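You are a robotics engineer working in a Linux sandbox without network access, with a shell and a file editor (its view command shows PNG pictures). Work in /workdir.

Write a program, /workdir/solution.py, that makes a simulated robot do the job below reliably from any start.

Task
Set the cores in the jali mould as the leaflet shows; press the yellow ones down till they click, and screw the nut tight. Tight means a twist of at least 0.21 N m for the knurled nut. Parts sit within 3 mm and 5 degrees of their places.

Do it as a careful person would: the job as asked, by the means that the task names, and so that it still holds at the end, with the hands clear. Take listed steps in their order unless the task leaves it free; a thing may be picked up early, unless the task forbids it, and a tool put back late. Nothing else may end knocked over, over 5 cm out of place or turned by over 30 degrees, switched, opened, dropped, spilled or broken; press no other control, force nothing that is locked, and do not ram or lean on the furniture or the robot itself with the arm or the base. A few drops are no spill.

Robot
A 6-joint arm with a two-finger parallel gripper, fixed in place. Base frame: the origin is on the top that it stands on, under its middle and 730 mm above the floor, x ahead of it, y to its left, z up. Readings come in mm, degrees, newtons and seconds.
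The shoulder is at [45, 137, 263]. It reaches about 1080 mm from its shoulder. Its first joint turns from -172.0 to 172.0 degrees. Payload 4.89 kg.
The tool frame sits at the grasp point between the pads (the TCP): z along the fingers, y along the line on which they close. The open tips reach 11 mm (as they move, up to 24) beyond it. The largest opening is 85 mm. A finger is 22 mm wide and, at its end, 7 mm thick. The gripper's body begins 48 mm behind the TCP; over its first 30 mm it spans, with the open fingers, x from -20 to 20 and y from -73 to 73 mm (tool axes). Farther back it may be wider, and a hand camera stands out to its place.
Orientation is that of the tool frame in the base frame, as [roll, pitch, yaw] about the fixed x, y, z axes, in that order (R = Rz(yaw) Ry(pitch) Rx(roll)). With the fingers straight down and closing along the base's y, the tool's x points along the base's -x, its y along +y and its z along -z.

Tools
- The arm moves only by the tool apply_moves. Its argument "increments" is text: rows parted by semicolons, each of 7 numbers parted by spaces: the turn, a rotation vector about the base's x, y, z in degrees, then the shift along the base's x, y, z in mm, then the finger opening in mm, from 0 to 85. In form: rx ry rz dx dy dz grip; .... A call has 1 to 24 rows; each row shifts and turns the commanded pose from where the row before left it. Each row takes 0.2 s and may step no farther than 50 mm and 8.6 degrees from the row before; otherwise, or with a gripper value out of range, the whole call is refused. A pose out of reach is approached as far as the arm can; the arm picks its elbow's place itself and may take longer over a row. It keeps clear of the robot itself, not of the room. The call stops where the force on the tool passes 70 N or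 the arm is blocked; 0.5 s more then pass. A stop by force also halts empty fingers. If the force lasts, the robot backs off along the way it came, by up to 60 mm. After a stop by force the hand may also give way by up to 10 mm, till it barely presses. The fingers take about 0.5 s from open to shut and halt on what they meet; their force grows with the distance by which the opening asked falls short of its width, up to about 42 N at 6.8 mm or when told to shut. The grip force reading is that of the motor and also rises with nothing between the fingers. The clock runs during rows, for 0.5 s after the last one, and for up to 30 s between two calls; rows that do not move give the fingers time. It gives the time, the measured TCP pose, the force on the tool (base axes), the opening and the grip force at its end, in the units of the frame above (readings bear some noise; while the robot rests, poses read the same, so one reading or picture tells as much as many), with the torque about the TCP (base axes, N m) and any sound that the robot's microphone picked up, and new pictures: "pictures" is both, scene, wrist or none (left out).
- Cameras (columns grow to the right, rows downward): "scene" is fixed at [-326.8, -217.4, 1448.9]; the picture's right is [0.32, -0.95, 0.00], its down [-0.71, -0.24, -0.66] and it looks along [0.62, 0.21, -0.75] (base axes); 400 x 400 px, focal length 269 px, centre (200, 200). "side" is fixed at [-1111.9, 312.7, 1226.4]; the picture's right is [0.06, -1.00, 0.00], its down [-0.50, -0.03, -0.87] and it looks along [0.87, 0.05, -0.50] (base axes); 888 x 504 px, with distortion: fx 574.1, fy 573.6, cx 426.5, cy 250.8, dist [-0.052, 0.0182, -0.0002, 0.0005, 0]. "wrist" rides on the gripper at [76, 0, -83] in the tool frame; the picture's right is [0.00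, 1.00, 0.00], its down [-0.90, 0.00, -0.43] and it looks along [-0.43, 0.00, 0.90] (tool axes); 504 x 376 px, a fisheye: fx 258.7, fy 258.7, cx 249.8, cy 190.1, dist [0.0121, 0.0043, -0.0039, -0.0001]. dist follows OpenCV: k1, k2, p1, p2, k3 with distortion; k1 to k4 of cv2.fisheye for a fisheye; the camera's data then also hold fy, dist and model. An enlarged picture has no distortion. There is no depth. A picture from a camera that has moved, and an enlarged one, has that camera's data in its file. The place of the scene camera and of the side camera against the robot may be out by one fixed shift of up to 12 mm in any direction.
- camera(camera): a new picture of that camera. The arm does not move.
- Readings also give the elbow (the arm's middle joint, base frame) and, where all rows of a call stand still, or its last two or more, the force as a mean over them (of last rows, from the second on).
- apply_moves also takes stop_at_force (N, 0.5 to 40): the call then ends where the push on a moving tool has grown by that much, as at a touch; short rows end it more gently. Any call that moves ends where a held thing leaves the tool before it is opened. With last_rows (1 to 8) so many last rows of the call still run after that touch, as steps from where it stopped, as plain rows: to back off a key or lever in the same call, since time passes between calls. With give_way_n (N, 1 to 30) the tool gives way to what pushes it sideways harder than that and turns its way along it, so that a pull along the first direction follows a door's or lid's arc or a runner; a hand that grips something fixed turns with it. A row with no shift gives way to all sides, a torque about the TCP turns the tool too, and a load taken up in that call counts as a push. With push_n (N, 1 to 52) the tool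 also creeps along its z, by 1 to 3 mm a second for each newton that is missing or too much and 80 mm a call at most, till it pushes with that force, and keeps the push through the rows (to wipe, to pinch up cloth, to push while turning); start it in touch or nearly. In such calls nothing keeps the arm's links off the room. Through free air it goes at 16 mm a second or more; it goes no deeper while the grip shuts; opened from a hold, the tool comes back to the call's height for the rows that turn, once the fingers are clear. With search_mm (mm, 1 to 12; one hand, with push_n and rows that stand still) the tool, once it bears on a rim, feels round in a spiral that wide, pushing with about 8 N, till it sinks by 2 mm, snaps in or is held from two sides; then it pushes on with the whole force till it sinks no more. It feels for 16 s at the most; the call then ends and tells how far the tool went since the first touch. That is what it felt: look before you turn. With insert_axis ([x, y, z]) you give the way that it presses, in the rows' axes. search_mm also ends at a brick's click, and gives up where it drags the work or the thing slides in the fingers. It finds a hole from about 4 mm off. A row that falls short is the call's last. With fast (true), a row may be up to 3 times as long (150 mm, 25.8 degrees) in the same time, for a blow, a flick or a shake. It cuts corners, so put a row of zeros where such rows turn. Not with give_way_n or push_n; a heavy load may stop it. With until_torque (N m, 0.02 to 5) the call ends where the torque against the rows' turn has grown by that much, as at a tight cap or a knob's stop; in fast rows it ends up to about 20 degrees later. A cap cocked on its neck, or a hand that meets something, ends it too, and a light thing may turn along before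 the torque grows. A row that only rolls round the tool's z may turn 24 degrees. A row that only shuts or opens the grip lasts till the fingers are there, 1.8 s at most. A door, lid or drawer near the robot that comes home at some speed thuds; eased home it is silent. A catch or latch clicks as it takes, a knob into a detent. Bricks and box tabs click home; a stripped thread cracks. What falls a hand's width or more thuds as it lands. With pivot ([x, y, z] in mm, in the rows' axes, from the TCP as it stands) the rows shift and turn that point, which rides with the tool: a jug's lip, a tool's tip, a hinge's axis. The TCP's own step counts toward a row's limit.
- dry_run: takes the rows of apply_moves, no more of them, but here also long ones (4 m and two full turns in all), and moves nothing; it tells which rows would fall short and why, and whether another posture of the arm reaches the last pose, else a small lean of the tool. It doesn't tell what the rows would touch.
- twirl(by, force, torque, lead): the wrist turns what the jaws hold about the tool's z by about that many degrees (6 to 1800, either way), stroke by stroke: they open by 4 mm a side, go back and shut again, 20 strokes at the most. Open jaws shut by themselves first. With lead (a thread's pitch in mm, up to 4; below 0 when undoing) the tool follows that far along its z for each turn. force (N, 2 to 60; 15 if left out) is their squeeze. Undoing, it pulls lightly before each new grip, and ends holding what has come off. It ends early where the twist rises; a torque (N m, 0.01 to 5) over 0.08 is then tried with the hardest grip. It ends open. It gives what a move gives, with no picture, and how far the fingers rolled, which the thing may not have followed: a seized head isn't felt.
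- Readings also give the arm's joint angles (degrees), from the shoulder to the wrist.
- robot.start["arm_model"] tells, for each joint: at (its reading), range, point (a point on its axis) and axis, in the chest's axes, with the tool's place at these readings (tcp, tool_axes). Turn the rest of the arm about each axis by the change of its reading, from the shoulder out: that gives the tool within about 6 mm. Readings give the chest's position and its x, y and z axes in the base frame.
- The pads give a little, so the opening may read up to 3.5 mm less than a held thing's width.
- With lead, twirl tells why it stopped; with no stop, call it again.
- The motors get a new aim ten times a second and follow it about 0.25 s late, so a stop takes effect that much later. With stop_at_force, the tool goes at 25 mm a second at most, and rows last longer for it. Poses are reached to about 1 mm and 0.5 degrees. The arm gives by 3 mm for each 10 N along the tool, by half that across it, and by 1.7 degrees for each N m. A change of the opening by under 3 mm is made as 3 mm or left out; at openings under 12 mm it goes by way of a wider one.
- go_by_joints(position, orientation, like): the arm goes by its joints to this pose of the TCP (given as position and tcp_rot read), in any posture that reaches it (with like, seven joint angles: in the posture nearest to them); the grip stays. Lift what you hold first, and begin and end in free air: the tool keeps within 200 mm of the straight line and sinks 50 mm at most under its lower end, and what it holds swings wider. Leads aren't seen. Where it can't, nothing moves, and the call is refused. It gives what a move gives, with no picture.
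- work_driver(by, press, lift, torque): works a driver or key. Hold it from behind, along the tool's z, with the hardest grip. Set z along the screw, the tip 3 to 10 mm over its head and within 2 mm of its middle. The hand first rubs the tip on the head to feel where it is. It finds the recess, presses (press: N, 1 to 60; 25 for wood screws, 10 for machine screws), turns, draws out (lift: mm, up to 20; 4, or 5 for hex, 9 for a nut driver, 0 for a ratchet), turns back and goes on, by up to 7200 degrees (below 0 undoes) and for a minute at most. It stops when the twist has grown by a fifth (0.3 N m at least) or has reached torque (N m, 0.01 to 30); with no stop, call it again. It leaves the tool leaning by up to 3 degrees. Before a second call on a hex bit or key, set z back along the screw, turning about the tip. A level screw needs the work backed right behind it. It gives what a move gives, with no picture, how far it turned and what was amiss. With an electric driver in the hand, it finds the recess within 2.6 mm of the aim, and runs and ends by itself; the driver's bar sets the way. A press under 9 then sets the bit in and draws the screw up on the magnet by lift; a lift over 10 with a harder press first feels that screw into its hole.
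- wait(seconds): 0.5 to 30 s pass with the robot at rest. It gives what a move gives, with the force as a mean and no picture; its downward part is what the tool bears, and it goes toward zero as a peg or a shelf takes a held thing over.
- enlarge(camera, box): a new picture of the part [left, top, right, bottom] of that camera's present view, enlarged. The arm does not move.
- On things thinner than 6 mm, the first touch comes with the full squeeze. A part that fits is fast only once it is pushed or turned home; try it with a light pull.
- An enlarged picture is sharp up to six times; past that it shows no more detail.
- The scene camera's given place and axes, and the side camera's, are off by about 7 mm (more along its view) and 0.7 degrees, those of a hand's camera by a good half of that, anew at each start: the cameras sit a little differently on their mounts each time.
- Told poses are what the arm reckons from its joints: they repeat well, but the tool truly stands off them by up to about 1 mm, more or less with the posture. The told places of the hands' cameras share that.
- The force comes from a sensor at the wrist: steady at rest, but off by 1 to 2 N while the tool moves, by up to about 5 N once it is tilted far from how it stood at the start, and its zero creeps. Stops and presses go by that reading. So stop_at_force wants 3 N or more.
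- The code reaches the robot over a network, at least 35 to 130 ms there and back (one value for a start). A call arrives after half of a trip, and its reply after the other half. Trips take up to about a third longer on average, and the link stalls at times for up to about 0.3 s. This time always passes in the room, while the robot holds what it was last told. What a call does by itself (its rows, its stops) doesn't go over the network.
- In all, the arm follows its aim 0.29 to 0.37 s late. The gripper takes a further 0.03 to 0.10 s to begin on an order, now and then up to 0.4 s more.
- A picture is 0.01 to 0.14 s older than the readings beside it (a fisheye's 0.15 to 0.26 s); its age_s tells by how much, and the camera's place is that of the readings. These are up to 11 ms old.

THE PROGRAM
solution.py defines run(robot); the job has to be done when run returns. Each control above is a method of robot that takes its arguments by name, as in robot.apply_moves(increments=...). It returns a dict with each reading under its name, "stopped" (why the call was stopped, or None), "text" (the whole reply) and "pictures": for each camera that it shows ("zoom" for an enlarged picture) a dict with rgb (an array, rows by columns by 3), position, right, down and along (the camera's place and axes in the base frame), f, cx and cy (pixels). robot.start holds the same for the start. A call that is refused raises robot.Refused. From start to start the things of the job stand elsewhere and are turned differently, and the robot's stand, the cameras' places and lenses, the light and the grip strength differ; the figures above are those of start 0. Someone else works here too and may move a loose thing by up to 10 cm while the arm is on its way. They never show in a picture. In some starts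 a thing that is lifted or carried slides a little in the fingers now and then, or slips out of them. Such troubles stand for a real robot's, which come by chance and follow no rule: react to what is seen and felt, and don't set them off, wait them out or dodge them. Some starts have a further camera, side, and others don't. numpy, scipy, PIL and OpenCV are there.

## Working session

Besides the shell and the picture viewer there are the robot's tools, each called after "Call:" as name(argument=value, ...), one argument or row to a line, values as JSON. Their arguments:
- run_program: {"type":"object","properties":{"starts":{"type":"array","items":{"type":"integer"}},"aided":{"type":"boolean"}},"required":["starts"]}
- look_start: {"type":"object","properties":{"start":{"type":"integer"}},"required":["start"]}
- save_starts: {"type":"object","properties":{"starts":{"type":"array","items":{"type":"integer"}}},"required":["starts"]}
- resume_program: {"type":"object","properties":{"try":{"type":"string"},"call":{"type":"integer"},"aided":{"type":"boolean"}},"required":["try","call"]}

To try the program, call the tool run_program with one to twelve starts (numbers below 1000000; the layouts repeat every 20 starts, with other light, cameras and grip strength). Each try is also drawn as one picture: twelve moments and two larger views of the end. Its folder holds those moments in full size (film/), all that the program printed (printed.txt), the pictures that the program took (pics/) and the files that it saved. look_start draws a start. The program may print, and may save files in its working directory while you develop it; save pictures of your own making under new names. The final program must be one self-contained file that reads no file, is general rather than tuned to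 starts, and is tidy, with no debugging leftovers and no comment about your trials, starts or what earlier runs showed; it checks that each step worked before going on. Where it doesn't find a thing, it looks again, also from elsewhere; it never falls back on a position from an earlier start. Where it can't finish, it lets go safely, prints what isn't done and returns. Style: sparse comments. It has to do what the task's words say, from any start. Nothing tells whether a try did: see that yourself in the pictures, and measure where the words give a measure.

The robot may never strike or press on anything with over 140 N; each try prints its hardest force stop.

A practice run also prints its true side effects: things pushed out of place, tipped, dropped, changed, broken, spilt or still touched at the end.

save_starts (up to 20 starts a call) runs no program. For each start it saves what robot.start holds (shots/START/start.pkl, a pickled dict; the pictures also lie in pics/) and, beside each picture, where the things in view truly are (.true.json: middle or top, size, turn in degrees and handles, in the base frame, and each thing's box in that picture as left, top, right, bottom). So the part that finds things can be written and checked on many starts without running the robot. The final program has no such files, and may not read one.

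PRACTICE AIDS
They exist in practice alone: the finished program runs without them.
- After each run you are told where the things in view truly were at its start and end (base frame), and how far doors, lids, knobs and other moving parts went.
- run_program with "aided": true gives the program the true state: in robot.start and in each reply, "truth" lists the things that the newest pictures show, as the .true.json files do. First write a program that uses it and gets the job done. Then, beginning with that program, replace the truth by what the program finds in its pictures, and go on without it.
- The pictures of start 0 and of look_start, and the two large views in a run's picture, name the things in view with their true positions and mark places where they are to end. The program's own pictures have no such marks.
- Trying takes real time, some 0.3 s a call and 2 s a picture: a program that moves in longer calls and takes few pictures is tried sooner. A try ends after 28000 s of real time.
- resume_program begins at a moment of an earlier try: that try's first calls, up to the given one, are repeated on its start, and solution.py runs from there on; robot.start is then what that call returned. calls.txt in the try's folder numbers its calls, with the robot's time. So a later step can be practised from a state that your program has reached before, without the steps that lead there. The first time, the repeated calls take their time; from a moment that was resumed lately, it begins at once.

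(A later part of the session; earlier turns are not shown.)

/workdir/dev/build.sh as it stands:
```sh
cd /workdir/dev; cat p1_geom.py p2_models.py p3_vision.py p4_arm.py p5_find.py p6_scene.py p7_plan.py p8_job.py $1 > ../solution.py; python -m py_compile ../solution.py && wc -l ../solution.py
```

```bash
cd /workdir/dev && cat p7_plan.py
```

```text
# ---------------------------------------------------------------- planning

HOVER, TRAVEL_HEIGHT, AMPLE = 70.0, 66.0, 10.0


@dataclass(frozen=True)
class Style:
    """How the hand comes in: its spare opening, least gap, steepest lean and level run at the end."""
    spare: int
    gap: float
    lean: float
    run_in: float = 0.0

    def way_out(self, tools):
        return -self.run_in * unit(tools[..., :3, 2] * [1, 1, 0])


ROOMY, CRAMPED, UNDERHAND = Style(16, 2, 66), Style(7, 0.3, 66), Style(9, 0.5, 80, 80)


@dataclass(eq=False)
class Grasp:
    """The tool's pose in a part's frame."""
    pose: np.ndarray
    width: int
    cost: float
    style: Style = ROOMY
    makeshift: bool = False

    @property
    def opening(self):
        return self.width + self.style.spare


def axial_grasps(width, lowest, cost, steepest=90, step=15):
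    """Grasps across a part's axis, with the pads' lowest corner at a given height on it."""
    out = []
    for tilt, shallow in itertools.product(range(-steepest, steepest + 1, 15), (0, 4.5)):
        R, a = turn(EY * -tilt) @ downward(0), np.radians(abs(tilt))
        tip = [np.sign(tilt) * (19 * abs(tilt) / 90 - 11 - shallow + 11 * np.cos(a)), 0, lowest + 11 * np.sin(a)]
        if abs(tilt) > 20 or not shallow:
            out += [Grasp(flat(0, 0, azimuth) @ pose(R, tip - R[:, 2] * tip_reach(width)), width, cost + shallow)
                    for azimuth in range(0, 360, step)]
    return out


def from_below(grasps, height):
    return [replace(g, pose=pose(turn(EY * 180), EZ * height) @ g.pose, cost=g.cost + 5) for g in grasps]


def body_grasps(width, cost):
    """Grasps of a round core by its body, from the knob's side and from the base's side."""
    return axial_grasps(width, 12, cost) + from_below(axial_grasps(width, 12, cost), BODY)


def cross_grasps(place, axis, width, cost, depths=(5, 12)):
    """Grasps from all round a line on which the fingers close."""
    return [Grasp(pose(aligning(EY, axis) @ turn(EY * a) @ turn(EZ * flip), place) @ shift(EZ * (depth - tip_reach(width))),
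                  width, cost + 3 * (depth < 8)) for a in range(0, 360, 15) for flip in (0, 180) for depth in depths]


def slab_grasps(y, width, wing):
    """Grasps of a petal or fan by its body: across its flanks, and from top to base beside the knob."""
    return ([g for z in (10, 20, 30) for g in cross_grasps((0, y, z), EY, width, 12)]
            + [g for x in (-wing, wing) for g in cross_grasps((x, 0, BODY / 2), EZ, 40, 18)])


GRASPS = {CENTRE: body_grasps(48, 0) + axial_grasps(26, BODY + 2, 4) + cross_grasps((0, 0, 26), EZ, 52, 8, (-3, 5)),
          NUT: cross_grasps((0, 0, 8), EZ, 16, 12, (0, 7))
          + axial_grasps(29, 3.5, 0, 60, 30) + from_below(axial_grasps(29, 2.2, 0, 60, 30), 16)
          + [g for a in range(0, 180, 30) for g in cross_grasps((0, 0, 10.5), bearing(a), 29, 8, (4, 9))],
          ROUND: axial_grasps(14, BODY + 2, 0, 0) + axial_grasps(14, BODY + 2, 20) + body_grasps(24, 8)
          + cross_grasps((0, 0, 29), EZ, 58, 15, (1, 5)),
          PETAL: axial_grasps(14, BODY + 2, 0) + slab_grasps(0, 42, 26),
          FAN: axial_grasps(14, BODY + 2, 0) + slab_grasps(2, 28, 23)}


def pinches(part):
    """Makeshift grasps from above on whatever a part offers."""
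    out, surface = [], np.vstack([s.points for s in part.kind.solids])
    leans = [(0, 0), *itertools.product((15, 30, 45), range(0, 360, 45))]
    for yaw, lean in itertools.product(range(0, 180, 10), leans):
        T = inv(part.pose) @ pose(downward(yaw, *lean), part.middle)
        P = apply(inv(T), surface)
        x, tip = (a.reshape(-1, 1) for a in np.meshgrid(np.arange(-45, 46, 5), P[:, 2].min() + np.arange(5, 30, 3)))
        between, nearby = ((np.abs(P[:, 0] - x) < 10 + extra) & (P[:, 2] < tip - 1.5 + extra) for extra in (0, 4))
        sound, sides = between.any(1), []
        for y in (P[:, 1], -P[:, 1]):
            outermost = np.where(between, y, -99).max(1)
            sound &= np.where(nearby, y, -99).max(1) < outermost + 1.2
            touched = between & (y > outermost[:, None] - 0.6)
            sides.append(touched @ P / np.maximum(touched.sum(1, keepdims=True), 1))
        span, centre = sides[0] - sides[1], (sides[0] + sides[1]) / 2
        slant = angle_between(span, EY)
        for k in np.flatnonzero(sound & (slant < 18) & (span[:, 1] > 12) & (span[:, 1] < 66)):
            width = 2 * round(span[k, 1] / 2 + 0.5)
            held = T @ shift((x[k, 0], centre[k, 1], tip[k, 0] - tip_reach(width)))
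            cost = slant[k] + 0.5 * norm(centre[k, ::2]) + 3 * max(0, 6 - tip[k, 0] + centre[k, 2])
            out += [Grasp(held @ flat(0, 0, flip), width, cost, CRAMPED, True) for flip in (0, 180)]
    return out


def by_width(grasps):
    return [[g for g in grasps if g.width == width] for width in sorted({g.width for g in grasps})]


@lru_cache(None)
def stage_rests(kind, moves):
    """How a part is laid down if it is to be seated in so many moves: upright, on its side or upside down."""
    rolls = range(0, 360, kind.period or 15) if moves == 3 else [0]
    rests = [T @ flat(0, 0, roll) for T in kind.rests if round(T[2, 2]) == min(1, 3 - moves) for roll in rolls]
    return np.reshape(rests, (-1, 4, 4))


def awkwardness(tools):
    lean = angle_between(tools[..., :3, 2], -EZ)
    return lean, 0.1 * lean + lean ** 2 / 250 + 60 * np.abs(tools[..., 2, 1])


def laying_costs(kind, grasps, moves, steepest):
    """For each of some like grasps and each rest: how awkward it is to lay the part down so."""
    tools = stage_rests(kind, moves) @ np.array([g.pose for g in grasps])[:, None]
    balls = np.r_[hand_spheres(grasps[0].width), hand_spheres(grasps[0].opening)]
    low = (tools[..., 2, :3] @ balls[:, :3].T - balls[:, 3]).min(-1) + tools[..., 2, 3]
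    lean, costs = awkwardness(tools)
    return np.where((low >= 1.8) & (lean < steepest), costs, np.inf)


def clearances(tools, opening, solids, load=None):
    """For each tool pose: the gap between robot or load and the solids, and their height over the table."""
    balls = hand_spheres(opening)
    if load is not None:
        balls = np.r_[balls, np.c_[load, np.zeros(len(load))]]
    P, radii = [balls[:, :3] @ tools[:, :3, :3].transpose(0, 2, 1) + tools[:, None, :3, 3]], [balls[:, 3]]
    joints = joints_at(tools)
    for a, b, radius, count in arm_at(np.nan_to_num(joints))[1]:
        P.append(a[:, None] + (b - a)[:, None] * np.linspace(0, 1, count)[:, None])
        radii.append(np.full(count, radius))
    P = np.concatenate(P, 1)
    radii = np.broadcast_to(np.concatenate(radii), P.shape[:2])
    gaps = np.full(radii.shape, AMPLE)
    for T, s in solids:
        away = P - apply(T, s.middle)
        near = np.einsum('...i,...i', away, away) < (s.radius + radii + AMPLE) ** 2
        if near.any():
            gaps[near] = np.minimum(gaps[near], s.distance(apply(inv(T), P[near])) - radii[near])
    return np.where(joint_room(joints) > 0, gaps.min(1), -99), (P[..., 2] - radii).min(1)


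def count_near(tools, poses, distance):
    """For each tool pose: how many of the poses lie within a distance and 25 degrees of it."""
    tools, poses = tools[:, None], np.reshape(poses, (-1, 4, 4))
    turned = dot(tools[..., :3, :3], poses[:, :3, :3]).sum(-1) < 1 + 2 * np.cos(np.radians(25))
    return ((norm(tools[..., :3, 3] - poses[:, :3, 3]) < distance) & ~turned).sum(1)


@dataclass(eq=False)
class Move:
    """Where a part goes next: onto seat number `seat`, or onto the table if that is None."""
    cost: float
    goal: np.ndarray
    seat: int
    grasp: Grasp

    def __lt__(self, other):
        return self.cost < other.cost


class Planner:
    def __init__(self, scene, arm):
        self.scene, self.arm, self.failed, self.blocked = scene, arm, [], []

    def costs(self, tools, width, style, solids):
        """How awkward it is to come down to each tool pose; infinite where it cannot be done."""
        joints, (lean, awkward) = joints_at(tools), awkwardness(tools)
        room, way_out = joint_room(joints), style.way_out(tools)
        crowding, out = np.zeros(len(tools)), np.full(len(tools), np.inf)
        ok = np.flatnonzero((room > 0) & (lean < style.lean))
        stages = [(0, 0), (1, HOVER), (1, 20), (1, 45)] + [(s, 0) for s in (0.15, 0.35, 0.6, 1) if style.run_in]
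        for share, height in stages:
            if len(ok):
                there = raised(tools[ok], height)
                there[:, :3, 3] += share * way_out[ok]
                gap, low = clearances(there, width + style.spare, solids)
                crowding[ok] = np.maximum(3 * (AMPLE - gap), crowding[ok])
                ok = ok[(gap >= style.gap) & (low >= min(style.gap, 1.8)) & (count_near(there, self.blocked, 30) == 0)]
        turning = np.abs(joints - joints_at(self.arm.aim)) @ [0.03, 0.03, 0.03, 0.03, 0.03, 0.04]
        wrist_height = arm_at(joints)[1][2][1][:, 2]
        out[ok] = (crowding + awkward + turning + 1.2 * np.maximum(15 - room, 0) + np.maximum(155 - wrist_height, 0))[ok]
        return out + 40 * count_near(tools, self.failed, 15)

    def grasp_costs(self, part, grasps, style):
        """The costs of some grasps of one width; infinite where the hand cannot get there."""
        tools, width = part.pose @ np.array([g.pose for g in grasps]), grasps[0].width
        costs = self.costs(tools, width, style, self.scene.obstacles(part)) + [g.cost for g in grasps]
        ok = np.flatnonzero(np.isfinite(costs))
        free = clearances(tools[ok], width, [])[1] >= min(style.gap, 1.8)
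        for height in (0,) if style.run_in else (0, 10, 25):
            free &= clearances(raised(tools[ok], height), width + style.spare, part.solids)[0] > 0.3
        costs[ok[~free]] = np.inf
        return costs + 15 * (1 - unit((tools @ CAMERA_HOUSING)[:, :3] + EZ * HOVER - part.middle)[:, 2])

    def grasps(self, part, moves, style):
        """The feasible grasps with which a part can be laid down for so many moves, most promising first."""
        out = []
        for group in by_width(GRASPS[part.kind]):
            laying = laying_costs(part.kind, group, moves, 5 if moves == 1 else style.lean).min(1, initial=np.inf)
            ok = np.flatnonzero(np.isfinite(laying))
            if len(ok):
                costs = self.grasp_costs(part, [group[k] for k in ok], style)
                out += [(cost + laying[k], replace(group[k], cost=cost, style=style)) for k, cost in zip(ok, costs) if cost < np.inf]
        return [grasp for _, grasp in sorted(out, key=lambda g: g[0])]

    def spots(self, part):
        """Free places on the table within easy reach, nearest first."""
        table = Convex([(*p[:2], z) for p in self.scene.table_points for z in (-99, 99)])
        P = np.mgrid[-900:901:20, -900:901:20, 3:4].reshape(3, -1).T.astype(float)
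        P = P[(np.abs(norm((P - SHOULDER)[:, :2]) - 570) < 210) & (table.distance(P) < -part.kind.radius / 2)]
        gaps = np.min([distance_to(self.scene.obstacles(part), P + EZ * z) for z in (0, 20)], 0) - part.kind.radius
        costs = 0.02 * norm(P - part.middle) + 0.01 * norm(P - self.scene.mould[:3, 3]) + 0.3 * np.maximum(45 - gaps, 0)
        out = []
        for k in np.argsort(costs):
            if gaps[k] > 12 and len(out) < 10 and all(norm(P[k] - other) > 50 for _, other in out):
                out.append((costs[k], P[k]))
        return out

    def puts(self, part, grasp, moves, spots):
        """Where a part in this grasp can go if it is to be seated in so many moves, best first."""
        kind, steepest = part.kind, 12 if moves == 1 else grasp.style.lean
        if moves == 1:
            seats = {k: self.scene.seat(kind, k) for k in self.scene.free_seats(kind)}
            goals = [[Move(0.03 * norm(seat.middle - part.middle), seat.pose @ flat(0, 0, yaw), k, grasp)
                      for yaw in range(0, 360, kind.period or 15)] for k, seat in seats.items()]
        else:
            laying = laying_costs(kind, [grasp], moves, steepest)[0]
            rests = [flat(0, 0, yaw) @ stage_rests(kind, moves)[k]
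                     for k in np.argsort(laying)[:2] if np.isfinite(laying[k]) for yaw in range(0, 360, 20)]
            goals = [[Move(cost, shift((spot - apply(T, kind.middle)) * [1, 1, 0]) @ T, None, grasp)
                      for cost, spot in spots] for T in rests if spots]
        each = list(itertools.chain(*goals))
        tools = np.reshape([move.goal for move in each], (-1, 4, 4)) @ grasp.pose
        for move, cost in zip(each, self.costs(tools, grasp.width, replace(ROOMY, lean=steepest), self.scene.obstacles(part))):
            move.cost += cost + grasp.cost
        return sorted(move for move in map(min, goals) if np.isfinite(move.cost))

    def first_sound(self, options, part, moves):
        """The first option from which the further moves can be made, or None."""
        with self.scene.without(part):
            return next((m for m in options if moves == 1 or self.pick(Part(part.kind, m.goal), moves - 1, ROOMY, 2)), None)

    def pick(self, part, moves, style, breadth=6):
        """The best first of so many moves that seat a part, or None."""
        grasps, options = self.grasps(part, moves, style), []
        spots = self.spots(part) if grasps and moves > 1 else []
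        for grasp in grasps[:40]:
            if len(options) < breadth:
                options += filter(None, [self.puts(part, grasp, moves, spots)])
        ranked = sorted(places[0] for places in options)
        return self.first_sound(ranked + [m for places in options[:2] for m in places[2:2 * breadth:2]], part, moves)

    def fewest_moves(self, kind):
        return 1 if kind is self.scene.due() else 2

    def first_grasp(self, parts):
        for style, moves, part in itertools.product((ROOMY, CRAMPED, UNDERHAND), (1, 2, 3, 4), parts):
            move = self.pick(part, moves, style) if moves >= self.fewest_moves(part.kind) else None
            if move:
                return part, move.grasp
        options = [(cost, part, grasp) for part in parts if part.astray for group in by_width(pinches(part))
                   for cost, grasp in zip(self.grasp_costs(part, group, CRAMPED), group) if cost < np.inf]
        return min(options, key=lambda option: option[0])[1:] if options else None

    def next_grasp(self):
        """The part to take now and how: one that fell into the mould, one that is due, or one in their way."""
        scene = self.scene
        parts = [p for p in scene.loose if scene.in_mould(p)] or [p for p in scene.loose if p.kind is scene.due()]
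        parts.sort(key=lambda p: norm(p.middle - self.arm.aim[:3, 3]))
        choice = self.first_grasp(parts)
        for part, other in itertools.product(parts, scene.loose):
            if not choice and other not in parts and norm(other.middle - part.middle) < 200:
                with scene.without(other):
                    helps = self.first_grasp([part])
                choice = helps and self.first_grasp([other])
        if not choice:
            raise Trouble('no %s can be taken' % (parts[0].kind if parts else scene.due()).name)
        return choice

    def destination(self, part, grasp):
        for moves in range(self.fewest_moves(part.kind), 5):
            move = self.first_sound(self.puts(part, grasp, moves, self.spots(part)), part, moves)
            if move:
                return move
        raise Trouble('there is no place for the %s' % part.kind.name)

    def route(self, goal, opening, load=None):
        """Tool poses from here to the goal: up, across by the joints, and down."""
        start, solids = self.arm.aim, self.scene.obstacles()
        for level, pull in itertools.product((0, 150, 180, 220, 280, 360, 450), (0, 0.8, -0.8)):
            A, B = (shift((EZ - pull * bearing(heading(T[:3, 3] - SHOULDER))) * max(0, level - T[2, 3])) @ T
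                    for T in (start, goal))
            joints = joints_at(np.array([A, B]))
            if np.isnan(joints).any():
                continue
            across = arm_at(np.linspace(*joints, 61))[0]
            distance = norm(np.diff(across[:, :3, 3], axis=0)).max() * 60
            angle = max(apart(a, b)[1] for a, b in zip(across[::6], across[6::6])) * 10
            count = int(max(distance / 42, angle / 7.5)) + 1
            path = np.array([*(blend(start, A, s) for s in np.linspace(0, 1, 20)), *across,
                             *(blend(B, goal, s) for s in np.linspace(0, 1, 20))])
            gap, low = clearances(path, opening, solids, load)
            for end in (0, -1):
                leeway = 0.2 * norm(path[:, :3, 3] - path[end, :3, 3]) - 1
                gap = gap + np.maximum(AMPLE - max(gap[end], -9) - leeway, 0)
                low = low + np.maximum(TRAVEL_HEIGHT - low[end] - leeway, 0)
            if gap.min() > AMPLE - 1 and low[20:81].min() > TRAVEL_HEIGHT - 1 and not count_near(path, self.blocked, 30).any():
                steps = arm_at(np.linspace(*joints, count + 1))[0][1:-1]
                return [A] * bool(level > start[2, 3]) + [*steps, B] + [goal] * bool(level > goal[2, 3])
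        raise Trouble('no clear way for the arm')

    def viewpoint(self, eye, target, distance, ray=None):
        """A handy tool pose from which the camera sees the target, along a ray if one is given."""
        axes = [downward(yaw, lean, heading(target - SHOULDER)) for yaw in range(0, 360, 30)
                for lean in ((0, 20, -20, 40, -40) if ray is None else (0,))]
        if ray is not None:
            axes = [aligning(R @ [-0.25, 0, 1], ray) @ R for R in axes]
        tools = np.array([eye.facing(target, distance, R, -0.25) for R in axes])
        costs = self.costs(tools, 85 - ROOMY.spare, replace(ROOMY, gap=9), self.scene.obstacles())
        costs[clearances(tools, 85, [])[1] < TRAVEL_HEIGHT] = np.inf
        if np.isinf(costs.min()):
            raise Trouble('no place to look from')
        return tools[costs.argmin()]
```

```bash
cd /workdir/dev && sed -n 1,330p p8_job.py
```

```text
# ---------------------------------------------------------------- the job

STIFFNESS = 2.65
PITCH, TIGHT = 1.25, 0.3
PATIENCE = 30


class Job:
    def __init__(self, robot):
        self.robot, self.arm, self.scene = robot, Arm(robot), Scene()
        self.eye, self.planner = Eye(self.arm), Planner(self.scene, self.arm)
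        self.kind = self.grasp = None
        self.tight = self.inspected = False

    # -------- moving

    @property
    def held(self):
        return Part(self.kind, self.arm.tool @ inv(self.grasp.pose), True)

    def holding(self):
        return bool(self.kind) and self.arm.width > self.grasp.width / 2

    def go(self, path, step, **options):
        """Goes through the poses. Returns whether it stopped at a touch."""
        stopped = self.arm.move(path, step, **options)
        if self.kind and not self.holding():
            raise Trouble('the %s slipped out' % self.kind.name)
        if stopped and 'blocked' in stopped:
            self.planner.blocked.append(self.arm.tool)
        if stopped and TOUCH not in stopped:
            raise Trouble(stopped)
        return bool(stopped)

    def glide(self, path, step=20, settle=3):
        self.go(path, step, settle=settle)
        if not within(self.arm.tool, self.arm.aim, 1.5, 1):
            self.arm.aim = self.arm.tool

    def creep(self, goal, step, force):
        return self.go([goal], step, stop_at_force=force)

    def rise(self, height=HOVER):
        self.glide([raised(self.arm.aim, max(0, height))])

    def travel(self, goal, opening=85):
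        if self.kind:
            path = self.planner.route(goal, self.grasp.width, apply(inv(self.grasp.pose), self.kind.skin))
        else:
            path = self.planner.route(goal, max(opening, round(self.arm.width)))
            self.arm.opening = opening
        self.glide(path, 45)

    def open_hand(self, style=ROOMY):
        self.kind = None
        self.arm.set_opening(self.grasp.width + min(style.spare, 14), 2)

    # -------- finding the mould

    def covers(self):
        return [s for part in self.scene.parts() + ([self.held] if self.kind else []) for s in part.solids]

    def scan_poses(self):
        here = raised(self.arm.aim, max(0, 400 - self.arm.aim[2, 3]))
        out = heading(here[:3, 3] - SHOULDER)
        return ([pose(downward(out + yaw), here[:3, 3]) for yaw in (0, 110, -110)]
                + [pose(downward(out + a), SHOULDER + 400 * bearing(out + a) + EZ * 170) for a in (-50, 50, -100, 100)])

    def sight_mould(self, view):
        scene = self.scene
        yaw = 42 if scene.mould is None else heading(scene.mould[:3, 0])
        fits = []
        for T in mould_guesses(view, yaw + np.arange(-42, 48, 6), scene.seated)[:3]:
            covers = [s for kind, k in scene.seated for s in Part(kind, T @ kind.seats[k]).solids]
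            covers += self.held.solids if self.kind else []
            fits.append(fit_pose([view], MOULD, fit_pose([view], MOULD, T, 10, RESTING, covers)[0], 4, FREE, covers))
        T, quality, _ = max(fits, key=lambda f: f[1])
        note('sighted', quality, T[:3, 3])
        return flat(*T[:2, 3], heading(T[:3, 0])) if quality > 0.45 else None

    def find_mould(self, view):
        mould = self.sight_mould(view)
        self.rise(370 - self.arm.aim[2, 3])
        for tool in self.scan_poses():
            if mould is None:
                with suppress(Trouble):
                    self.travel(tool)
                    mould = self.sight_mould(self.eye.wide())
        if mould is None:
            raise Trouble('the mould was not found')
        self.scene.set_mould(mould)

    def circle_mould(self, stations, wide=None):
        """Enlarged views of the mould from stations (yaw, lean, distance) that can be reached."""
        middle, views = self.scene.mould[:3, 3], []
        out = heading(middle - SHOULDER)
        for yaw, lean, distance in stations:
            with suppress(Trouble):
                self.travel(self.eye.facing(middle, distance, downward(out + yaw, lean, out), -0.2))
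                views.append(self.eye.zoom(apply(self.scene.mould, MOULD.plate.corners)))
                if wide is not None:
                    wide.append(self.eye.wide())
        if not views:
            raise Trouble('the mould is out of reach')
        return views

    def find_leaflet(self, views):
        fits = [fit_pose(views, LEAFLET, T, 30, RESTING) for T in leaflet_guesses(views, self.scene.mould)[:5]]
        T, quality, seen = max(fits, key=lambda f: f[1])
        note('leaflet', quality, seen, T[:3, 3])
        if quality > 0.7 and seen > 200:
            self.scene.leaflet = T

    def survey(self):
        scene, eye, wide = self.scene, self.eye, []
        self.find_mould(eye.wide())
        close = self.circle_mould([(yaw, 0, 470) for yaw in (-150, -60, 30, 120)], wide)
        scene.mould = eye.calibrate(close, fit_pose(close, MOULD, scene.mould, 15, RESTING)[0], wide)
        self.find_leaflet(wide)
        if scene.leaflet is None:
            close += self.circle_mould([(yaw, 0, 520) for yaw in (75, -15, -105)], wide)
            self.find_leaflet(wide)
        close += self.circle_mould([(95, 25, 300), (-15, 25, 300), (-125, 0, 240)])
        scene.mould = eye.calibrate(close, scene.mould, wide)
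        note('mould', scene.mould[:3, 3], heading(scene.mould[:3, 0]), fit_pose(close, MOULD, scene.mould, 1, RESTING)[1], len(close))
        if len(close) < 3 or fit_pose(close, MOULD, scene.mould, 1, RESTING)[1] < 0.6:
            raise Trouble('the mould cannot be made out')
        eye.table_tint[:] = table_tint(wide, scene.mould)
        scene.notice(wide)
        self.locate()
        scene.table_points = [*apply(scene.mould, MOULD.plate.corners), *(p.middle for p in scene.loose)]

    def check_mould(self, view):
        """Measures the mould anew if it is not where it was."""
        scene = self.scene
        T, quality, seen = fit_pose([view], MOULD, scene.mould, 3, RESTING, self.covers())
        note('mouldcheck', quality, seen, apart(T, scene.mould))
        if seen > 100 and (quality < 0.45 or not within(T, scene.mould, 3, 1.5)):
            self.rise(370 - self.arm.aim[2, 3])
            self.find_mould(self.eye.wide())
            views = self.circle_mould([(-100, 0, 330), (0, 0, 330), (100, 0, 330)])
            covers = self.covers() if not self.kind else [
                *self.covers(), *(s for v in views for s in Part(self.kind, v.tool @ inv(self.grasp.pose)).solids)]
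            scene.set_mould(fit_pose(views, MOULD, scene.mould, 10, RESTING, covers)[0])
            raise Trouble('the mould has moved')

    # -------- finding parts

    def notice(self, view):
        return self.scene.notice([view], self.held.solids if self.kind else ())

    def views_around(self, place, half, slants=(33, 52)):
        """Up to four enlarged views of a place from different sides."""
        views, out = [], heading(place - SHOULDER)
        rays = [unit(bearing(out + a + 45 * k) * np.tan(np.radians(slant)) - EZ)
                for k, slant in enumerate((*slants, *slants[::-1])) for a in (0, 90, 180, 270)]
        for ray in rays:
            eye = place - 2.4 * half * ray
            blocked = any(s.hides(apply(inv(T), [place]), apply(inv(T), eye))[0] for T, s in self.scene.fixtures())
            if len(views) < 4 and not blocked:
                with suppress(Trouble):
                    self.travel(self.planner.viewpoint(self.eye, place, 2.4 * half, ray))
                    views.append(self.eye.zoom(place + 0.8 * half * unit(NEIGHBOURS), 0))
        if len(views) < 2:
            raise Trouble('a place cannot be seen from two sides')
        return views

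    def study(self, place, half=95, hints=(), slants=(33, 52)):
        place = np.array([*place[:2], 30])
        views = self.views_around(place, half, slants)
        note('study', place, half, len(views))
        self.scene.make_out(views, place, half, hints)
        note('studied', [(p.kind.name, p.middle.round(1), p.pose[:3, 2].round(2), round(float(p.quality), 2)) for p in self.scene.loose if p.astray])

    def look_over(self, place, visited):
        """Looks at a place from above, and more closely at what may be a missing part."""
        scene = self.scene
        self.travel(self.planner.viewpoint(self.eye, place, 360))
        unexplained = self.notice(self.eye.wide())
        for kinds, spot in sorted(unexplained, key=lambda u: norm(u[1] - place))[:4]:
            if set(kinds) & set(scene.missing()) and all(norm(spot - other) > 50 for other in visited):
                visited.append(spot)
                if norm(spot - place) > 150:
                    self.look_over(spot, [p for p in visited if p is not spot] + [place])
                else:
                    self.study(spot)

    def locate(self):
        """Searches, first where a part was lost, till every part is accounted for."""
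        scene, middle, visited = self.scene, self.scene.mould[:3, 3], []
        near, out = scene.lost_at, heading(middle - SHOULDER)
        searches = []
        if near is not None:
            near = near * [1, 1, 0]
            searches += [partial(self.look_over, near, visited), partial(self.study, near, 150, (), (50, 33)),
                         partial(self.look_over, middle, visited), partial(self.study, middle, 150)]
        searches += [partial(self.look_over, middle + reach * bearing(out + a), visited)
                     for reach in (330, 560) for a in (0, -45, 45, 90, 135, 180, -135, -90)]
        for search in searches:
            if scene.missing():
                with suppress(Trouble):
                    search()
        scene.lost_at = None

    def examine(self, part):
        """Looks closely at a loose part. Returns it as it lies now, or None if it is not as it seemed."""
        scene = self.scene
        self.notice(self.eye.wide())
        if part not in scene.loose:
            return None
        view, covers = self.eye.zoom(part.corners, 12), scene.solids(part)
        if colouring([view], part, covers)[0] < 0.4:
            return part
        unmoved = part.astray and self.still_there(view, part)
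        scene.loose.remove(part)
        ground = view.eye + (part.middle - view.eye) * view.eye[2] / (view.eye - part.middle)[2]
        kinds = next(kinds for kinds in LOOK_ALIKES if part.kind in kinds)
        guesses = [part] * (not part.astray) + resting_guesses(view, kinds, ground, covers)
        found = scene.admit([view], guesses, 0.85 if unmoved else 0.72)
        if unmoved and not found:
            scene.loose.append(part)
            return part
        if not found or norm(found.middle - part.middle) > 20:
            scene.lost_at = part.middle
        if not found:
            self.study(part.middle, hints=[part])
        return found

    def still_there(self, view, part):
        covers = self.scene.solids(part)
        seen = fit_part([view], part, 3, covers)
        marks = part.kind.corners * (1 if part.kind in (PETAL, FAN) else EZ)
        moved = norm(view.project(apply(seen.pose, marks)) - view.project(apply(part.pose, marks))).max() * seen.blur
        note('there', seen.quality, colouring([view], part, covers), moved)
        return colouring([view], part, covers)[0] < 0.4 or (seen.quality > (0.4 if part.astray else 0.2) and moved < 3)

    # -------- taking a part

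    def take(self):
        scene = self.scene
        if scene.lost_at is not None or all(p.kind is not scene.due() for p in scene.loose):
            self.locate()
        part, grasp = self.planner.next_grasp()
        planned, tool = part.pose, part.pose @ grasp.pose
        self.travel(shift(grasp.style.way_out(tool)) @ raised(tool, HOVER), grasp.opening)
        seen = self.examine(part)
        note('examined', part.kind.name, part.middle, seen and (seen.middle, seen.quality), grasp.width, grasp.style.spare, grasp.makeshift)
        if seen and seen.kind is part.kind:
            seen.spin_toward(planned)
            lenient = replace(grasp.style, gap=0, lean=85)
            if within(seen.pose, planned, 12, 15) and self.planner.grasp_costs(seen, [grasp], lenient) < np.inf:
                self.lift(seen, grasp)

    def lift(self, part, grasp):
        arm, tool = self.arm, part.pose @ grasp.pose
        way_out = shift(grasp.style.way_out(tool))
        self.grasp, arm.opening = grasp, grasp.opening
        self.glide([way_out @ raised(tool, HOVER - 10)], settle=0)
        try:
            if self.creep(way_out @ tool, 5, 6) or (grasp.style.run_in and self.creep(tool, 5, 6)):
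                raise Trouble('the fingers touched something on the way to a %s' % part.kind.name)
            self.grip(part)
            if part.astray and self.creep(raised(arm.aim, 4 if grasp.style.run_in else 30), 4, 18):
                raise Trouble('the %s is stuck' % part.kind.name)
        except Trouble:
            self.planner.failed.append(tool)
            self.scene.lost_at = part.middle
            self.open_hand(grasp.style)
            raise
        finally:
            if grasp.style.run_in:
                self.go([raised(arm.aim, 2), way_out @ raised(arm.aim, 2)], 8)
        self.rise(tool[2, 3] + HOVER - arm.aim[2, 3])

    def grip(self, part):
        """Closes the fingers on a part and measures how it lies in them."""
        arm, grasp, tool = self.arm, self.grasp, part.pose @ self.grasp.pose
        arm.move([], settle=1)
        if not self.still_there(self.eye.zoom(part.corners, 12), part):
            raise Trouble('the %s has moved' % part.kind.name)
        arm.set_opening(0, 2)
        note('gripped', arm.width, grasp.width, arm.tool[:3, 3] - tool[:3, 3], arm.force)
        if not -4 - 0.3 * grasp.width * grasp.makeshift < arm.width - grasp.width < 2.5:
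            raise Trouble('the fingers did not close on the %s' % part.kind.name)
        view = self.eye.zoom(part.corners, 10)
        centred = replace(part, pose=shift(tool[:3, 1] * dot(tool[:3, 1], (view.tool - tool)[:3, 3])) @ part.pose)
        seen = centred if part.astray else fit_part([view], centred, 3, self.scene.solids(part))
        note('shut', seen.quality, (seen.pose - centred.pose)[:3, 3], turn_of(inv(centred.pose) @ seen.pose))
        self.scene.loose.remove(part)
        self.kind = part.kind
        self.grasp = replace(grasp, pose=inv((seen if seen.quality > 0.6 else centred).pose) @ view.tool)

    def check_grip(self):
        """Measures how the part lies in the fingers. Returns whether it has slid."""
        part, covers = self.held, self.scene.solids()
        view = self.eye.zoom(part.corners, 14)
        x, y = view.tool[:3, :2].T
        sliding = np.vstack([FREE[:3], [0, 0, 0, *y], [0, 0, 0, *part.pose[:3, 2]]])
        pad = view.tool @ shift(EZ * (tip_reach(self.grasp.width) - 6))
        best = fit_part([view], part, 4, covers, sliding)
        for tilts, freedom in (((0, -12, 12), sliding), ((0, -25, 25, -45, 45), FREE)):
            if best.quality < 0.75:
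                guesses = [raised(pad @ pose(turn(EY * tilt)) @ inv(pad) @ part.pose, -drop)
                           for drop in (0, 5, 10) for tilt in tilts]
                fits = [fit_part([view], replace(part, pose=T), 5, covers, freedom) for T in guesses]
                best = max([best, *fits], key=lambda p: p.quality - 0.05 * (p is not best))
        if best.quality < 0.45:
            raise Trouble('the %s cannot be made out in the fingers' % self.kind.name)

        # One view tells the distance poorly, and parts slide along the fingers rather than across them.
        ray = unit(best.middle - view.eye)
        seen = shift(-ray * np.clip(dot(best.middle - part.middle, x) / dot(ray, x), -2.5, 2.5)) @ best.pose
        slid = norm(apply(seen, self.kind.corners) - part.corners).max() > 1.3
        note('grip', self.kind.name, best.quality, slid, view.tool[:3, :3].T @ (apply(seen, self.kind.middle) - part.middle), turn_of(inv(part.pose) @ seen))
        if slid:
            self.grasp = replace(self.grasp, pose=inv(seen) @ view.tool)
        return slid

    # -------- putting it down

    def entry(self):
        return STUD_TOP if self.kind in (CENTRE, NUT) else PIN_TOP

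    def has_room(self, tool, style):
        return self.planner.costs(tool[None], self.grasp.width, style, self.scene.obstacles())[0] < np.inf

    def deliver(self):
        move = self.planner.destination(self.held, self.grasp)
```

```bash
cd /workdir/dev && sed -n 331,600p p8_job.py; cat d_log.py d_drop.py
```

```text
        height = HOVER if move.seat is None else max(HOVER + FLOOR, self.entry() + 14) - move.goal[2, 3]
        self.travel(raised(move.goal @ self.grasp.pose, height))
        self.check_grip()
        view = self.eye.wide()
        if move.seat is not None:
            self.check_mould(view)
        self.notice(view)
        tool = move.goal @ self.grasp.pose
        free = self.has_room(tool, replace(CRAMPED, lean=85))
        taken = distance_to([s for p in self.scene.loose for s in p.solids], apply(move.goal, self.kind.skin)).min() < 5
        if taken or not free or not within(raised(tool, height), self.arm.aim, 25, 15):
            raise Trouble('the %s cannot go where it was meant to' % self.kind.name)
        self.glide([raised(tool, height - 5)], settle=0)
        if move.seat is None:
            self.stand(move.goal)
        else:
            self.seat(move)

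    def touch_down(self, tool):
        if not self.creep(raised(tool, 12), 5, 6):
            self.creep(raised(tool, -8), 1.5, 3)
        self.go([], 1, settle=1)

    def stand(self, goal):
        self.touch_down(goal @ self.grasp.pose)
        if self.held.pose[2, 3] - goal[2, 3] > 3:
            self.check_grip()
        part = self.held
        height = part.pose[2, 3] - goal[2, 3]
        note('stood', height, self.arm.force)
        if height > 5:
            self.planner.failed.append(goal @ self.grasp.pose)
            raise Trouble('the %s met something above the table' % self.kind.name)
        self.open_hand()
        self.scene.loose.append(Part(part.kind, shift([*(part.pose - goal)[:2, 3], 0]) @ goal))
        self.rise()

    def put_away(self):
        """Lays the held part on a free place on the table, however it lies in the fingers."""
        part = self.held
        for _, spot in self.planner.spots(part):
            swing = pose(turn(EZ * (heading(spot - SHOULDER) - heading(part.middle - SHOULDER))))
            turned = replace(part, pose=swing @ part.pose)
            tool = shift([*(spot - turned.middle)[:2], -turned.corners[:, 2].min()]) @ swing @ self.arm.tool
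            if self.has_room(tool, replace(ROOMY, gap=0, lean=85)):
                self.travel(raised(tool, HOVER + 20))
                self.touch_down(tool)
                self.open_hand()
                self.scene.lost_at = spot
                return self.rise(HOVER + 20)
        raise Trouble('there is no place to lay the %s' % self.kind.name)

    def seat(self, move):
        kind = self.kind
        self.insert(move.goal)
        if kind is ROUND:
            self.press()
        self.open_hand()
        part = self.scene.seated[kind, move.seat] = self.scene.seat(kind, move.seat)
        if kind is not NUT:
            self.rise()
        if kind not in (NUT, ROUND):
            self.confirm((kind, move.seat), self.eye.zoom(part.corners, 10))

    def insert(self, goal):
        """Slides the held part down its pins, feeling for them where it catches."""
        arm, allowance = self.arm, {NUT: 11, ROUND: 4}.get(self.kind, 2.5)

        def is_down():
            touched = self.creep(raised(arm.aim, goal[2, 3] - self.held.pose[2, 3] - 5), 2, 5)
            self.go([], 1, settle=2)
            if self.held.pose[2, 3] - goal[2, 3] > allowance:
                self.check_grip()
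            note('insert', touched, self.held.pose[2, 3] - goal[2, 3], (self.held.pose - goal)[:2, 3], arm.force)
            return touched and self.held.pose[2, 3] - goal[2, 3] < allowance

        for _ in range(4):
            above = raised(goal @ self.grasp.pose, self.entry() + 9 - goal[2, 3])
            if arm.aim[2, 3] < above[2, 3]:
                self.rise(above[2, 3] - arm.aim[2, 3])
            touched = self.creep(above, 5, 6)
            self.go([], 1, settle=1)
            if self.check_grip():
                continue
            if touched:
                raise Trouble('the %s met something above its seat' % self.kind.name)
            if norm((arm.tool - above)[:2, 3]) > 0.9:
                arm.aim = arm.tool
                self.glide([above], settle=1)
            grasp = self.grasp
            if is_down():
                return
            if self.grasp is grasp:
                self.check_mould(self.eye.wide())
                arm.feel(8, 2)
                if is_down():
                    return
        raise Trouble('the %s does not go down' % self.kind.name)

    def press(self):
        arm, start = self.arm, self.arm.aim
        arm.clicked = False
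        for force in (18, 26, 34):
            if not arm.clicked:
                self.go([raised(start, -force / STIFFNESS)], 2, settle=2)
                note('press', arm.force, arm.tool[2, 3] - start[2, 3], arm.clicked)
        self.go([raised(start, min(0, arm.tool[2, 3] - start[2, 3]) - 0.3)], 3, settle=1)
        if not arm.clicked:
            raise Trouble('the yellow core did not click')

    def confirm(self, seat, view):
        """Keeps a part on the list of the seated ones only if it is seen to be down."""
        scene, part = self.scene, self.scene.seated[seat]

        def sits(views):
            seen = fit_part(views, part, 3, scene.solids(part))
            off, tilt = norm(seen.middle - part.middle), angle_between(seen.pose[:3, 2], EZ)
            note('seated', part.kind.name, seen.quality, seen.middle - part.middle, tilt)
            return seen.quality > 0.4 and off < 2.8 and tilt < 4.5

        if not sits([view]):
            views = self.views_around(part.middle, 95, (25, 40))
            if not sits(views):
                del scene.seated[seat]
                scene.lost_at = part.middle
                scene.make_out(views, part.middle, 95, [part])
                raise Trouble('a %s is not down' % part.kind.name)

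    # -------- the nut

    def nut_gap(self):
        """How far the nut on the stud is above its seat."""
        scene, nut = self.scene, self.scene.seated[NUT, 0]
        view = self.eye.zoom(apply(raised(nut.pose, 4), NUT.corners), 14)
        fits = [fit_part([view], replace(nut, pose=nut.pose @ flat(0, 0, yaw, gap)), 3, ())
                for gap in (0, 4, 8) for yaw in (0, 15)]
        seen = max(fits, key=lambda p: p.quality)
        ray = (seen.middle - view.eye) * [1, 1, 0]
        gap = view.eye[2] + (seen.middle - view.eye)[2] * dot(nut.middle - view.eye, ray) / dot(ray, ray) - nut.middle[2]
        note('nut', seen.quality, seen.middle - nut.middle, gap)
        if seen.quality < 0.4 or norm((seen.middle - nut.middle)[:2]) > 4:
            if colouring([view], replace(nut, pose=raised(nut.pose, 4)), ())[1] < 0.5:
                del scene.seated[NUT, 0]
                scene.lost_at = nut.middle
            raise Trouble('the nut is not seen on the stud')
        return (seen.middle - nut.middle)[2]

    def at_nut(self, gap):
        place = self.scene.seated[NUT, 0].pose[:3, 3] + EZ * (max(gap, 0) + 5 + tip_reach(29))
        return pose(downward(heading(-self.arm.aim[:3, 0])), place)

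    def screw(self):
        arm = self.arm
        if not within(self.at_nut(7), arm.aim, 12, 15):
            self.travel(raised(self.at_nut(7), 40), 45)
        gap = self.nut_gap()
        for _ in range(8):
            arm.opening = 45
            if self.creep(self.at_nut(gap), 5, 8):
                raise Trouble('the fingers touched something at the nut')
            stiff = arm.twirl(1800, torque=TIGHT, lead=PITCH)
            gap = self.nut_gap()
            if stiff and gap > 3:
                arm.twirl(-720, lead=-PITCH)
                arm.set_opening(45, 2)
                gap = self.nut_gap()
            elif stiff and self.tighten():
                self.tight = True
                return self.rise()
        raise Trouble('the nut does not get tight')

    def tighten(self):
        """Turns the nut on with the hardest grip. Returns whether the wrist felt it to be tight."""
        arm, tool, twists = self.arm, self.at_nut(0), []
        arm.opening = 45
        self.glide([tool], settle=2)
        zero = arm.reply['torque'][2]
        arm.set_opening(0, 2)
        for k in range(1, 16):
            self.go([tool @ flat(0, 0, 1.2 * k)], 5, settle=1)
            twists.append(arm.reply['torque'][2] - zero)
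            if len(twists) >= 4 and np.mean(twists[-4:]) > TIGHT + 0.05:
                break
        note('tighten', np.array(twists), arm.width)
        arm.set_opening(45, 2)
        return np.convolve(twists, np.full(4, 0.25), 'valid').max() > TIGHT - 0.02

    # -------- the whole

    def inspect(self):
        scene = self.scene
        self.travel(self.planner.viewpoint(self.eye, scene.mould[:3, 3], 330))
        view = self.eye.zoom(apply(raised(scene.mould, 20), MOULD.plate.corners))
        for seat in [seat for seat in scene.seated if seat[0] in (PETAL, FAN)]:
            self.confirm(seat, view)
        self.inspected = True

    def step(self):
        if not self.scene.table_points:
            self.survey()
        elif (NUT, 0) in self.scene.seated and not self.tight:
            self.screw()
        elif self.kind and self.grasp.makeshift:
            self.put_away()
        elif self.kind:
            self.deliver()
        elif self.scene.due():
            self.take()
        else:
            self.inspect()

    def recover(self, afresh):
        """Gets the hand clear after a failed step; with `afresh` a held part is laid down."""
        arm = self.arm
        if self.holding():
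            self.rise(HOVER + 20 - self.held.corners[:, 2].min())
            if afresh:
                self.put_away()
            return
        if self.kind:
            self.scene.lost_at, self.kind = arm.tool[:3, 3], None
        arm.set_opening(max(arm.opening, arm.width + 7, 20), 2)
        self.rise(2 * HOVER - arm.tool[2, 3])

    def work(self):
        """Goes on till the job is done or gets no further. Returns the last trouble."""
        idle, most, tries_in_hand, last = 0, 0, 0, None
        while not self.inspected and idle < PATIENCE:
            try:
                self.step()
            except (Trouble, self.robot.Refused) as trouble:
                note('TROUBLE', trouble, self.arm.tool[:3, 3], self.arm.width)
                last = trouble
                with suppress(Trouble, self.robot.Refused):
                    self.recover(tries_in_hand > 2)
            tries_in_hand = tries_in_hand + 1 if self.holding() else 0
            idle = 0 if len(self.scene.seated) > most else idle + 1
            most = max(most, len(self.scene.seated))
        return last

    def left_to_do(self):
        jobs = ['seat %d x %s' % (len(self.scene.free_seats(k)), k.name) for k in LEAFLET_ORDER if self.scene.free_seats(k)]
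        return jobs + ['tighten the nut'] * (not self.tight) + ['inspect the mould']


def run(robot):
    job = Job(robot)
    trouble = job.work()
    if not job.inspected:
        with suppress(Trouble, robot.Refused):
            job.recover(True)
        print('Not done: %s. Last trouble: %s' % (', '.join(job.left_to_do()), trouble))


# ---- practice only
import pickle, time, traceback
np.set_printoptions(precision=2, suppress=True, linewidth=200)
_job, _views, _lines = [], [], []
def note(*a):
    def f(x):
        if isinstance(x, (float, np.floating)): return '%.2f' % x
        if isinstance(x, tuple): return '(' + ' '.join(map(f, x)) + ')'
        return str(x)
    _lines.append('%6.1f v%d ' % (_job[0].arm.reply['t'], len(_views)) + ' '.join(map(f, a)))
_view = Eye.view
def _logged(self, picture):
    v = _view(self, picture); j = _job[0]; sc = j.scene
    _views.append(dict(jpg=cv2.imencode('.png', v.rgb.astype(np.uint8))[1] if False else None, name=picture.get('file'), f=v.f, centre=v.centre, tool=v.tool, mount=self.mount, width=self.arm.width,
        fisheye=v.fisheye, tint=self.table_tint.copy(), mould=sc.mould, leaflet=sc.leaflet, loose=[(p.kind.name, p.pose, p.quality, p.blur, p.astray) for p in sc.loose],
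        seated=[(k.name, i) for k, i in sc.seated], held=j.kind and j.grasp.pose is not None and (j.kind.name, j.grasp.pose), t=self.arm.reply['t']))
    return v
Eye.view = _logged
_read = Arm.read
def _lread(self, reply):
    _read(self, reply)
    if _job and hasattr(_job[0], 'arm') and (reply.get('heard') or (reply.get('stopped') and TOUCH not in reply['stopped'])):
        note('  REPLY', reply.get('heard'), '|', reply.get('stopped'), '|', self.tool[:3, 3], self.width)
Arm.read = _lread
_init = Job.__init__
def _jinit(self, robot): _job.append(self); _init(self, robot)
Job.__init__ = _jinit
_run = run
def run(robot):
    t0 = time.process_time()
    try:
        _run(robot)
    except Exception:
        _lines.append(traceback.format_exc()); print(traceback.format_exc()[-600:])
    finally:
        open('notes.txt', 'w').write('\n'.join(_lines) + '\n'); pickle.dump(_views, open('views.pkl', 'wb'))
        print('seated', len(_job[0].scene.seated), 't', _job[0].arm.reply['t'], 'cpu', round(time.process_time() - t0), 'troubles', sum('TROUBLE' in l for l in _lines))


# ---- practice only: let parts fall on purpose
_glide, _dest = Job.glide, Planner.destination
_st = {}
def _d(self, part, grasp):
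    m = _dest(self, part, grasp); _st['move'] = m; return m
Planner.destination = _d
def _g(self, path, step=20, settle=3):
    if 'rng' not in _st:
        _st['rng'] = np.random.default_rng(int(abs(np.asarray(self.robot.start['pictures']['wrist']['rgb']).sum())))
        _st['at'] = set(_st['rng'].choice(14, DROPS, replace=False).tolist())
    m, rng, n = _st.get('move'), _st['rng'], len(self.scene.seated)
    if not (self.kind and step == 45 and m and m.seat is not None and n in _st['at']):
        return _glide(self, path, step, settle)
    _st['at'].discard(n); _st['move'] = None
    arm = self.arm; rows = arm.steps(list(path), 45, 8); rows += [(np.zeros(6), rows[-1][1])] * 5
    d = np.array([np.abs(apply(inv(self.scene.mould), T[:3, 3])[:2]).max() for _, T in rows[:-3]])
    k = int(rng.choice(np.flatnonzero(d < 150))) + 1
    rows = rows[:k + 3]; grips = [0] * k + [self.grasp.width + 7] * 2 + [0]
    while rows:
        cut = len(rows) if len(rows) <= 24 else min(24, len(rows) - 10)
        arm.read(self.robot.apply_moves(increments='; '.join(' '.join('%.2f' % v for v in (*r, g)) for (r, _), g in zip(rows[:cut], grips))))
        rows, grips = rows[cut:], grips[cut:]
    arm.aim = arm.tool; arm.move([], settle=3)
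    note('INJECTED', self.kind.name)
    self.go([], 1, settle=1)
    return self.travel(path[-1])
Job.glide = _g
DROPS = 4
```

```bash
cd /workdir/dev && cat t25.py | head -70; cat t30.py | head -60; nproc
```

```text
from dbg import *
import time
S=load(['p1_geom','p2_models','p3_vision','p4_arm','p5_find','p6_scene','p7_plan'])
K={k.name:k for k in S.LEAFLET_ORDER}
def scene(s):
    M,L,P=pickle.load(open(f'lay{s}.pkl','rb')); sc=S.Scene(); sc.mould=M; sc.leaflet=L; sc.loose=[S.Part(K[n],T) for n,T in P]
    sc.table_points=[*S.apply(M,S.MOULD.plate.corners),*(p.middle for p in sc.loose)]
    return sc
class A: pass
def planner(sc):
    arm=A(); arm.aim=S.pose(S.downward(S.heading(sc.mould[:3,3])),sc.mould[:3,3]+[0,0,250]); return S.Planner(sc,arm)
def one(pl,out):
    sc,arm=pl.scene,pl.arm
    p,g=pl.next_grasp(); G=p.pose@g.pose; h=S.shift(g.style.way_out(G))@S.raised(G,70)
    pl.route(h,g.opening); arm.aim=h; sc.loose.remove(p); held=S.Part(p.kind,h@S.inv(g.pose),True)
    m=pl.destination(held,g); G2=m.goal@g.pose
    h=S.raised(G2,70 if m.seat is None else max(74,(74 if p.kind in (S.CENTRE,S.NUT) else 24)+14)-m.goal[2,3])
    pl.route(h,g.width,S.apply(S.inv(g.pose),p.kind.skin)); arm.aim=S.raised(G2,70)
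    if m.seat is not None: sc.seated[p.kind,m.seat]=sc.seat(p.kind,m.seat); out.append(p.kind.name[0].upper()+('' if g.style is S.ROOMY else '!%d'%g.style.spare))
    else: sc.loose.append(S.Part(p.kind,m.goal)); out.append('%s(%d,%d,w%d%s)'%(p.kind.name[0],S.angle_between(G[:3,2],-S.EZ).round(),S.angle_between(G2[:3,2],-S.EZ).round(),g.width,'' if g.style is S.ROOMY else '!%d'%g.style.spare))
    return m
if __name__=='__main__':
  if sys.argv[1]=='rests':
    for kind in S.LEAFLET_ORDER:
      for rest in kind.rests:
        for xy in ((750,-150),(950,-330),(250,-300),(130,-74),(100,-190)):
          sc=scene(0); sc.loose=[S.Part(kind,S.flat(*xy,37)@rest)]
          for k in S.LEAFLET_ORDER[:S.LEAFLET_ORDER.index(kind)]:
              for i in range(len(k.seats)): sc.seated[k,i]=sc.seat(k,i)
          pl=planner(sc); out=[]; t=time.time()
          try:
              for _ in range(6):
                  if one(pl,out).seat is not None: break
          except S.Trouble as e: out.append('FAIL '+str(e))
          print(kind.name,rest[2,:3].round(),xy,round(time.time()-t,1),' '.join(out),flush=True)
  else:
   for s in map(int,sys.argv[1:]):
    sc=scene(s); pl=planner(sc); t=time.time(); out=[]
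    try:
        while sc.due() and len(out)<50: one(pl,out)
    except S.Trouble as e: out.append('FAIL '+str(e))
    print(s,round(time.time()-t),'s',len(out),' '.join(o for o in out if len(o)>1 and 'y(4' not in o and 'y(3' not in o),flush=True)
import t25, pickle, sys, time, numpy as np
from collections import Counter
S,K=t25.S,t25.K
D=pickle.load(open('drops.pkl','rb'))
def case(n):
    name,T,seated=D[n]; sc=t25.scene([0,3,5,9,12,17,19][n//14%7]); keep=[p for p in sc.loose if p.kind is not K[name]]
    sc.loose=[p for p in keep if any((p.kind.name,i) not in seated for i in range(len(p.kind.seats)))]
    sc.seated={(K[a],i):sc.seat(K[a],i) for a,i in seated}; p=S.Part(K[name],sc.mould@T,True); sc.loose.append(p)
    return sc,p
if __name__=='__main__':
    ns=eval(sys.argv[1]); tot=Counter(); bad=[]
    for n in ns:
        sc,p=case(n); pl=t25.planner(sc); t=time.time()
        try:
            q,g=pl.next_grasp(); r='ok' if not getattr(g,'makeshift',0) else 'pinch'
        except S.Trouble: r='FAIL'; bad.append(n)
        tot[p.kind.name[0],r]+=1
        if r=='FAIL' or len(sys.argv)>2: print(n,r,p.kind.name,S.apply(D[n][1],p.kind.middle).round(),D[n][1][2,:3].round(2),round(time.time()-t,1),flush=True)
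    print(sorted(tot.items()),bad)
2
```

```bash
cd /workdir/dev && (OMP_NUM_THREADS=1 timeout 500 python t25.py 0 16 3 > /tmp/a.txt 2>&1 & OMP_NUM_THREADS=1 timeout 500 python t30.py "[17,90,207]" v > /tmp/b.txt 2>&1; OMP_NUM_THREADS=1 timeout 400 python t25.py rests > /tmp/c.txt 2>&1; wait); cat /tmp/a.txt /tmp/b.txt; grep -c . /tmp/c.txt; grep FAIL /tmp/c.txt; tail -3 /tmp/c.txt
```

```text
0 7 s 19 c(15,15,w48)
16 11 s 21 y(0,0,w24) y(15,0,w58) f(30,30,w14)
3 11 s 23 k(30,30,w29) y(0,0,w24) p(15,15,w14) p(15,15,w14) f(15,15,w14)
17 pinch yellow core [-103.  -37.   16.] [-0.92  0.4  -0.  ] 4.3
90 pinch petal core [-33.  75.  35.] [-0.56 -0.82 -0.14] 2.8
207 pinch fan core [  -6. -100.   38.] [-0.65 -0.58 -0.49] 2.4
[(('f', 'pinch'), 1), (('p', 'pinch'), 1), (('y', 'pinch'), 1)] []
65
knurled nut [0. 1. 0.] (130, -74) 0.1 FAIL no knurled nut can be taken
yellow core [0. 1. 0.] (130, -74) 0.3 FAIL no yellow core can be taken
petal core [0. 0. 1.] (130, -74) 0.1 FAIL no petal core can be taken
petal core [0. 0. 1.] (100, -190) 0.1 FAIL no petal core can be taken
petal core [0. 1. 0.] (130, -74) 2.1 FAIL no clear way for the arm
petal core [0. 1. 0.] (100, -190) 1.8 FAIL no clear way for the arm
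fan core [0. 0. 1.] (130, -74) 0.1 FAIL no fan core can be taken
fan core [0. 0. 1.] (100, -190) 0.1 FAIL no fan core can be taken
fan core [0. 1. 0.] (130, -74) 0.1 FAIL no fan core can be taken
fan core [ 0. -1.  0.] (130, -74) 0.0 FAIL no fan core can be taken
fan core [ 0. -1.  0.] (100, -190) 0.0 FAIL no fan core can be taken
fan core [ 0. -1.  0.] (250, -300) 2.1 f(15,15,w40) f(33,60,w14) F
fan core [ 0. -1.  0.] (130, -74) 0.0 FAIL no fan core can be taken
fan core [ 0. -1.  0.] (100, -190) 0.0 FAIL no fan core can be taken
```

```bash
cd /workdir/dev && sh build.sh "d_log.py d_drop.py"
```

```text
2084 ../solution.py
```

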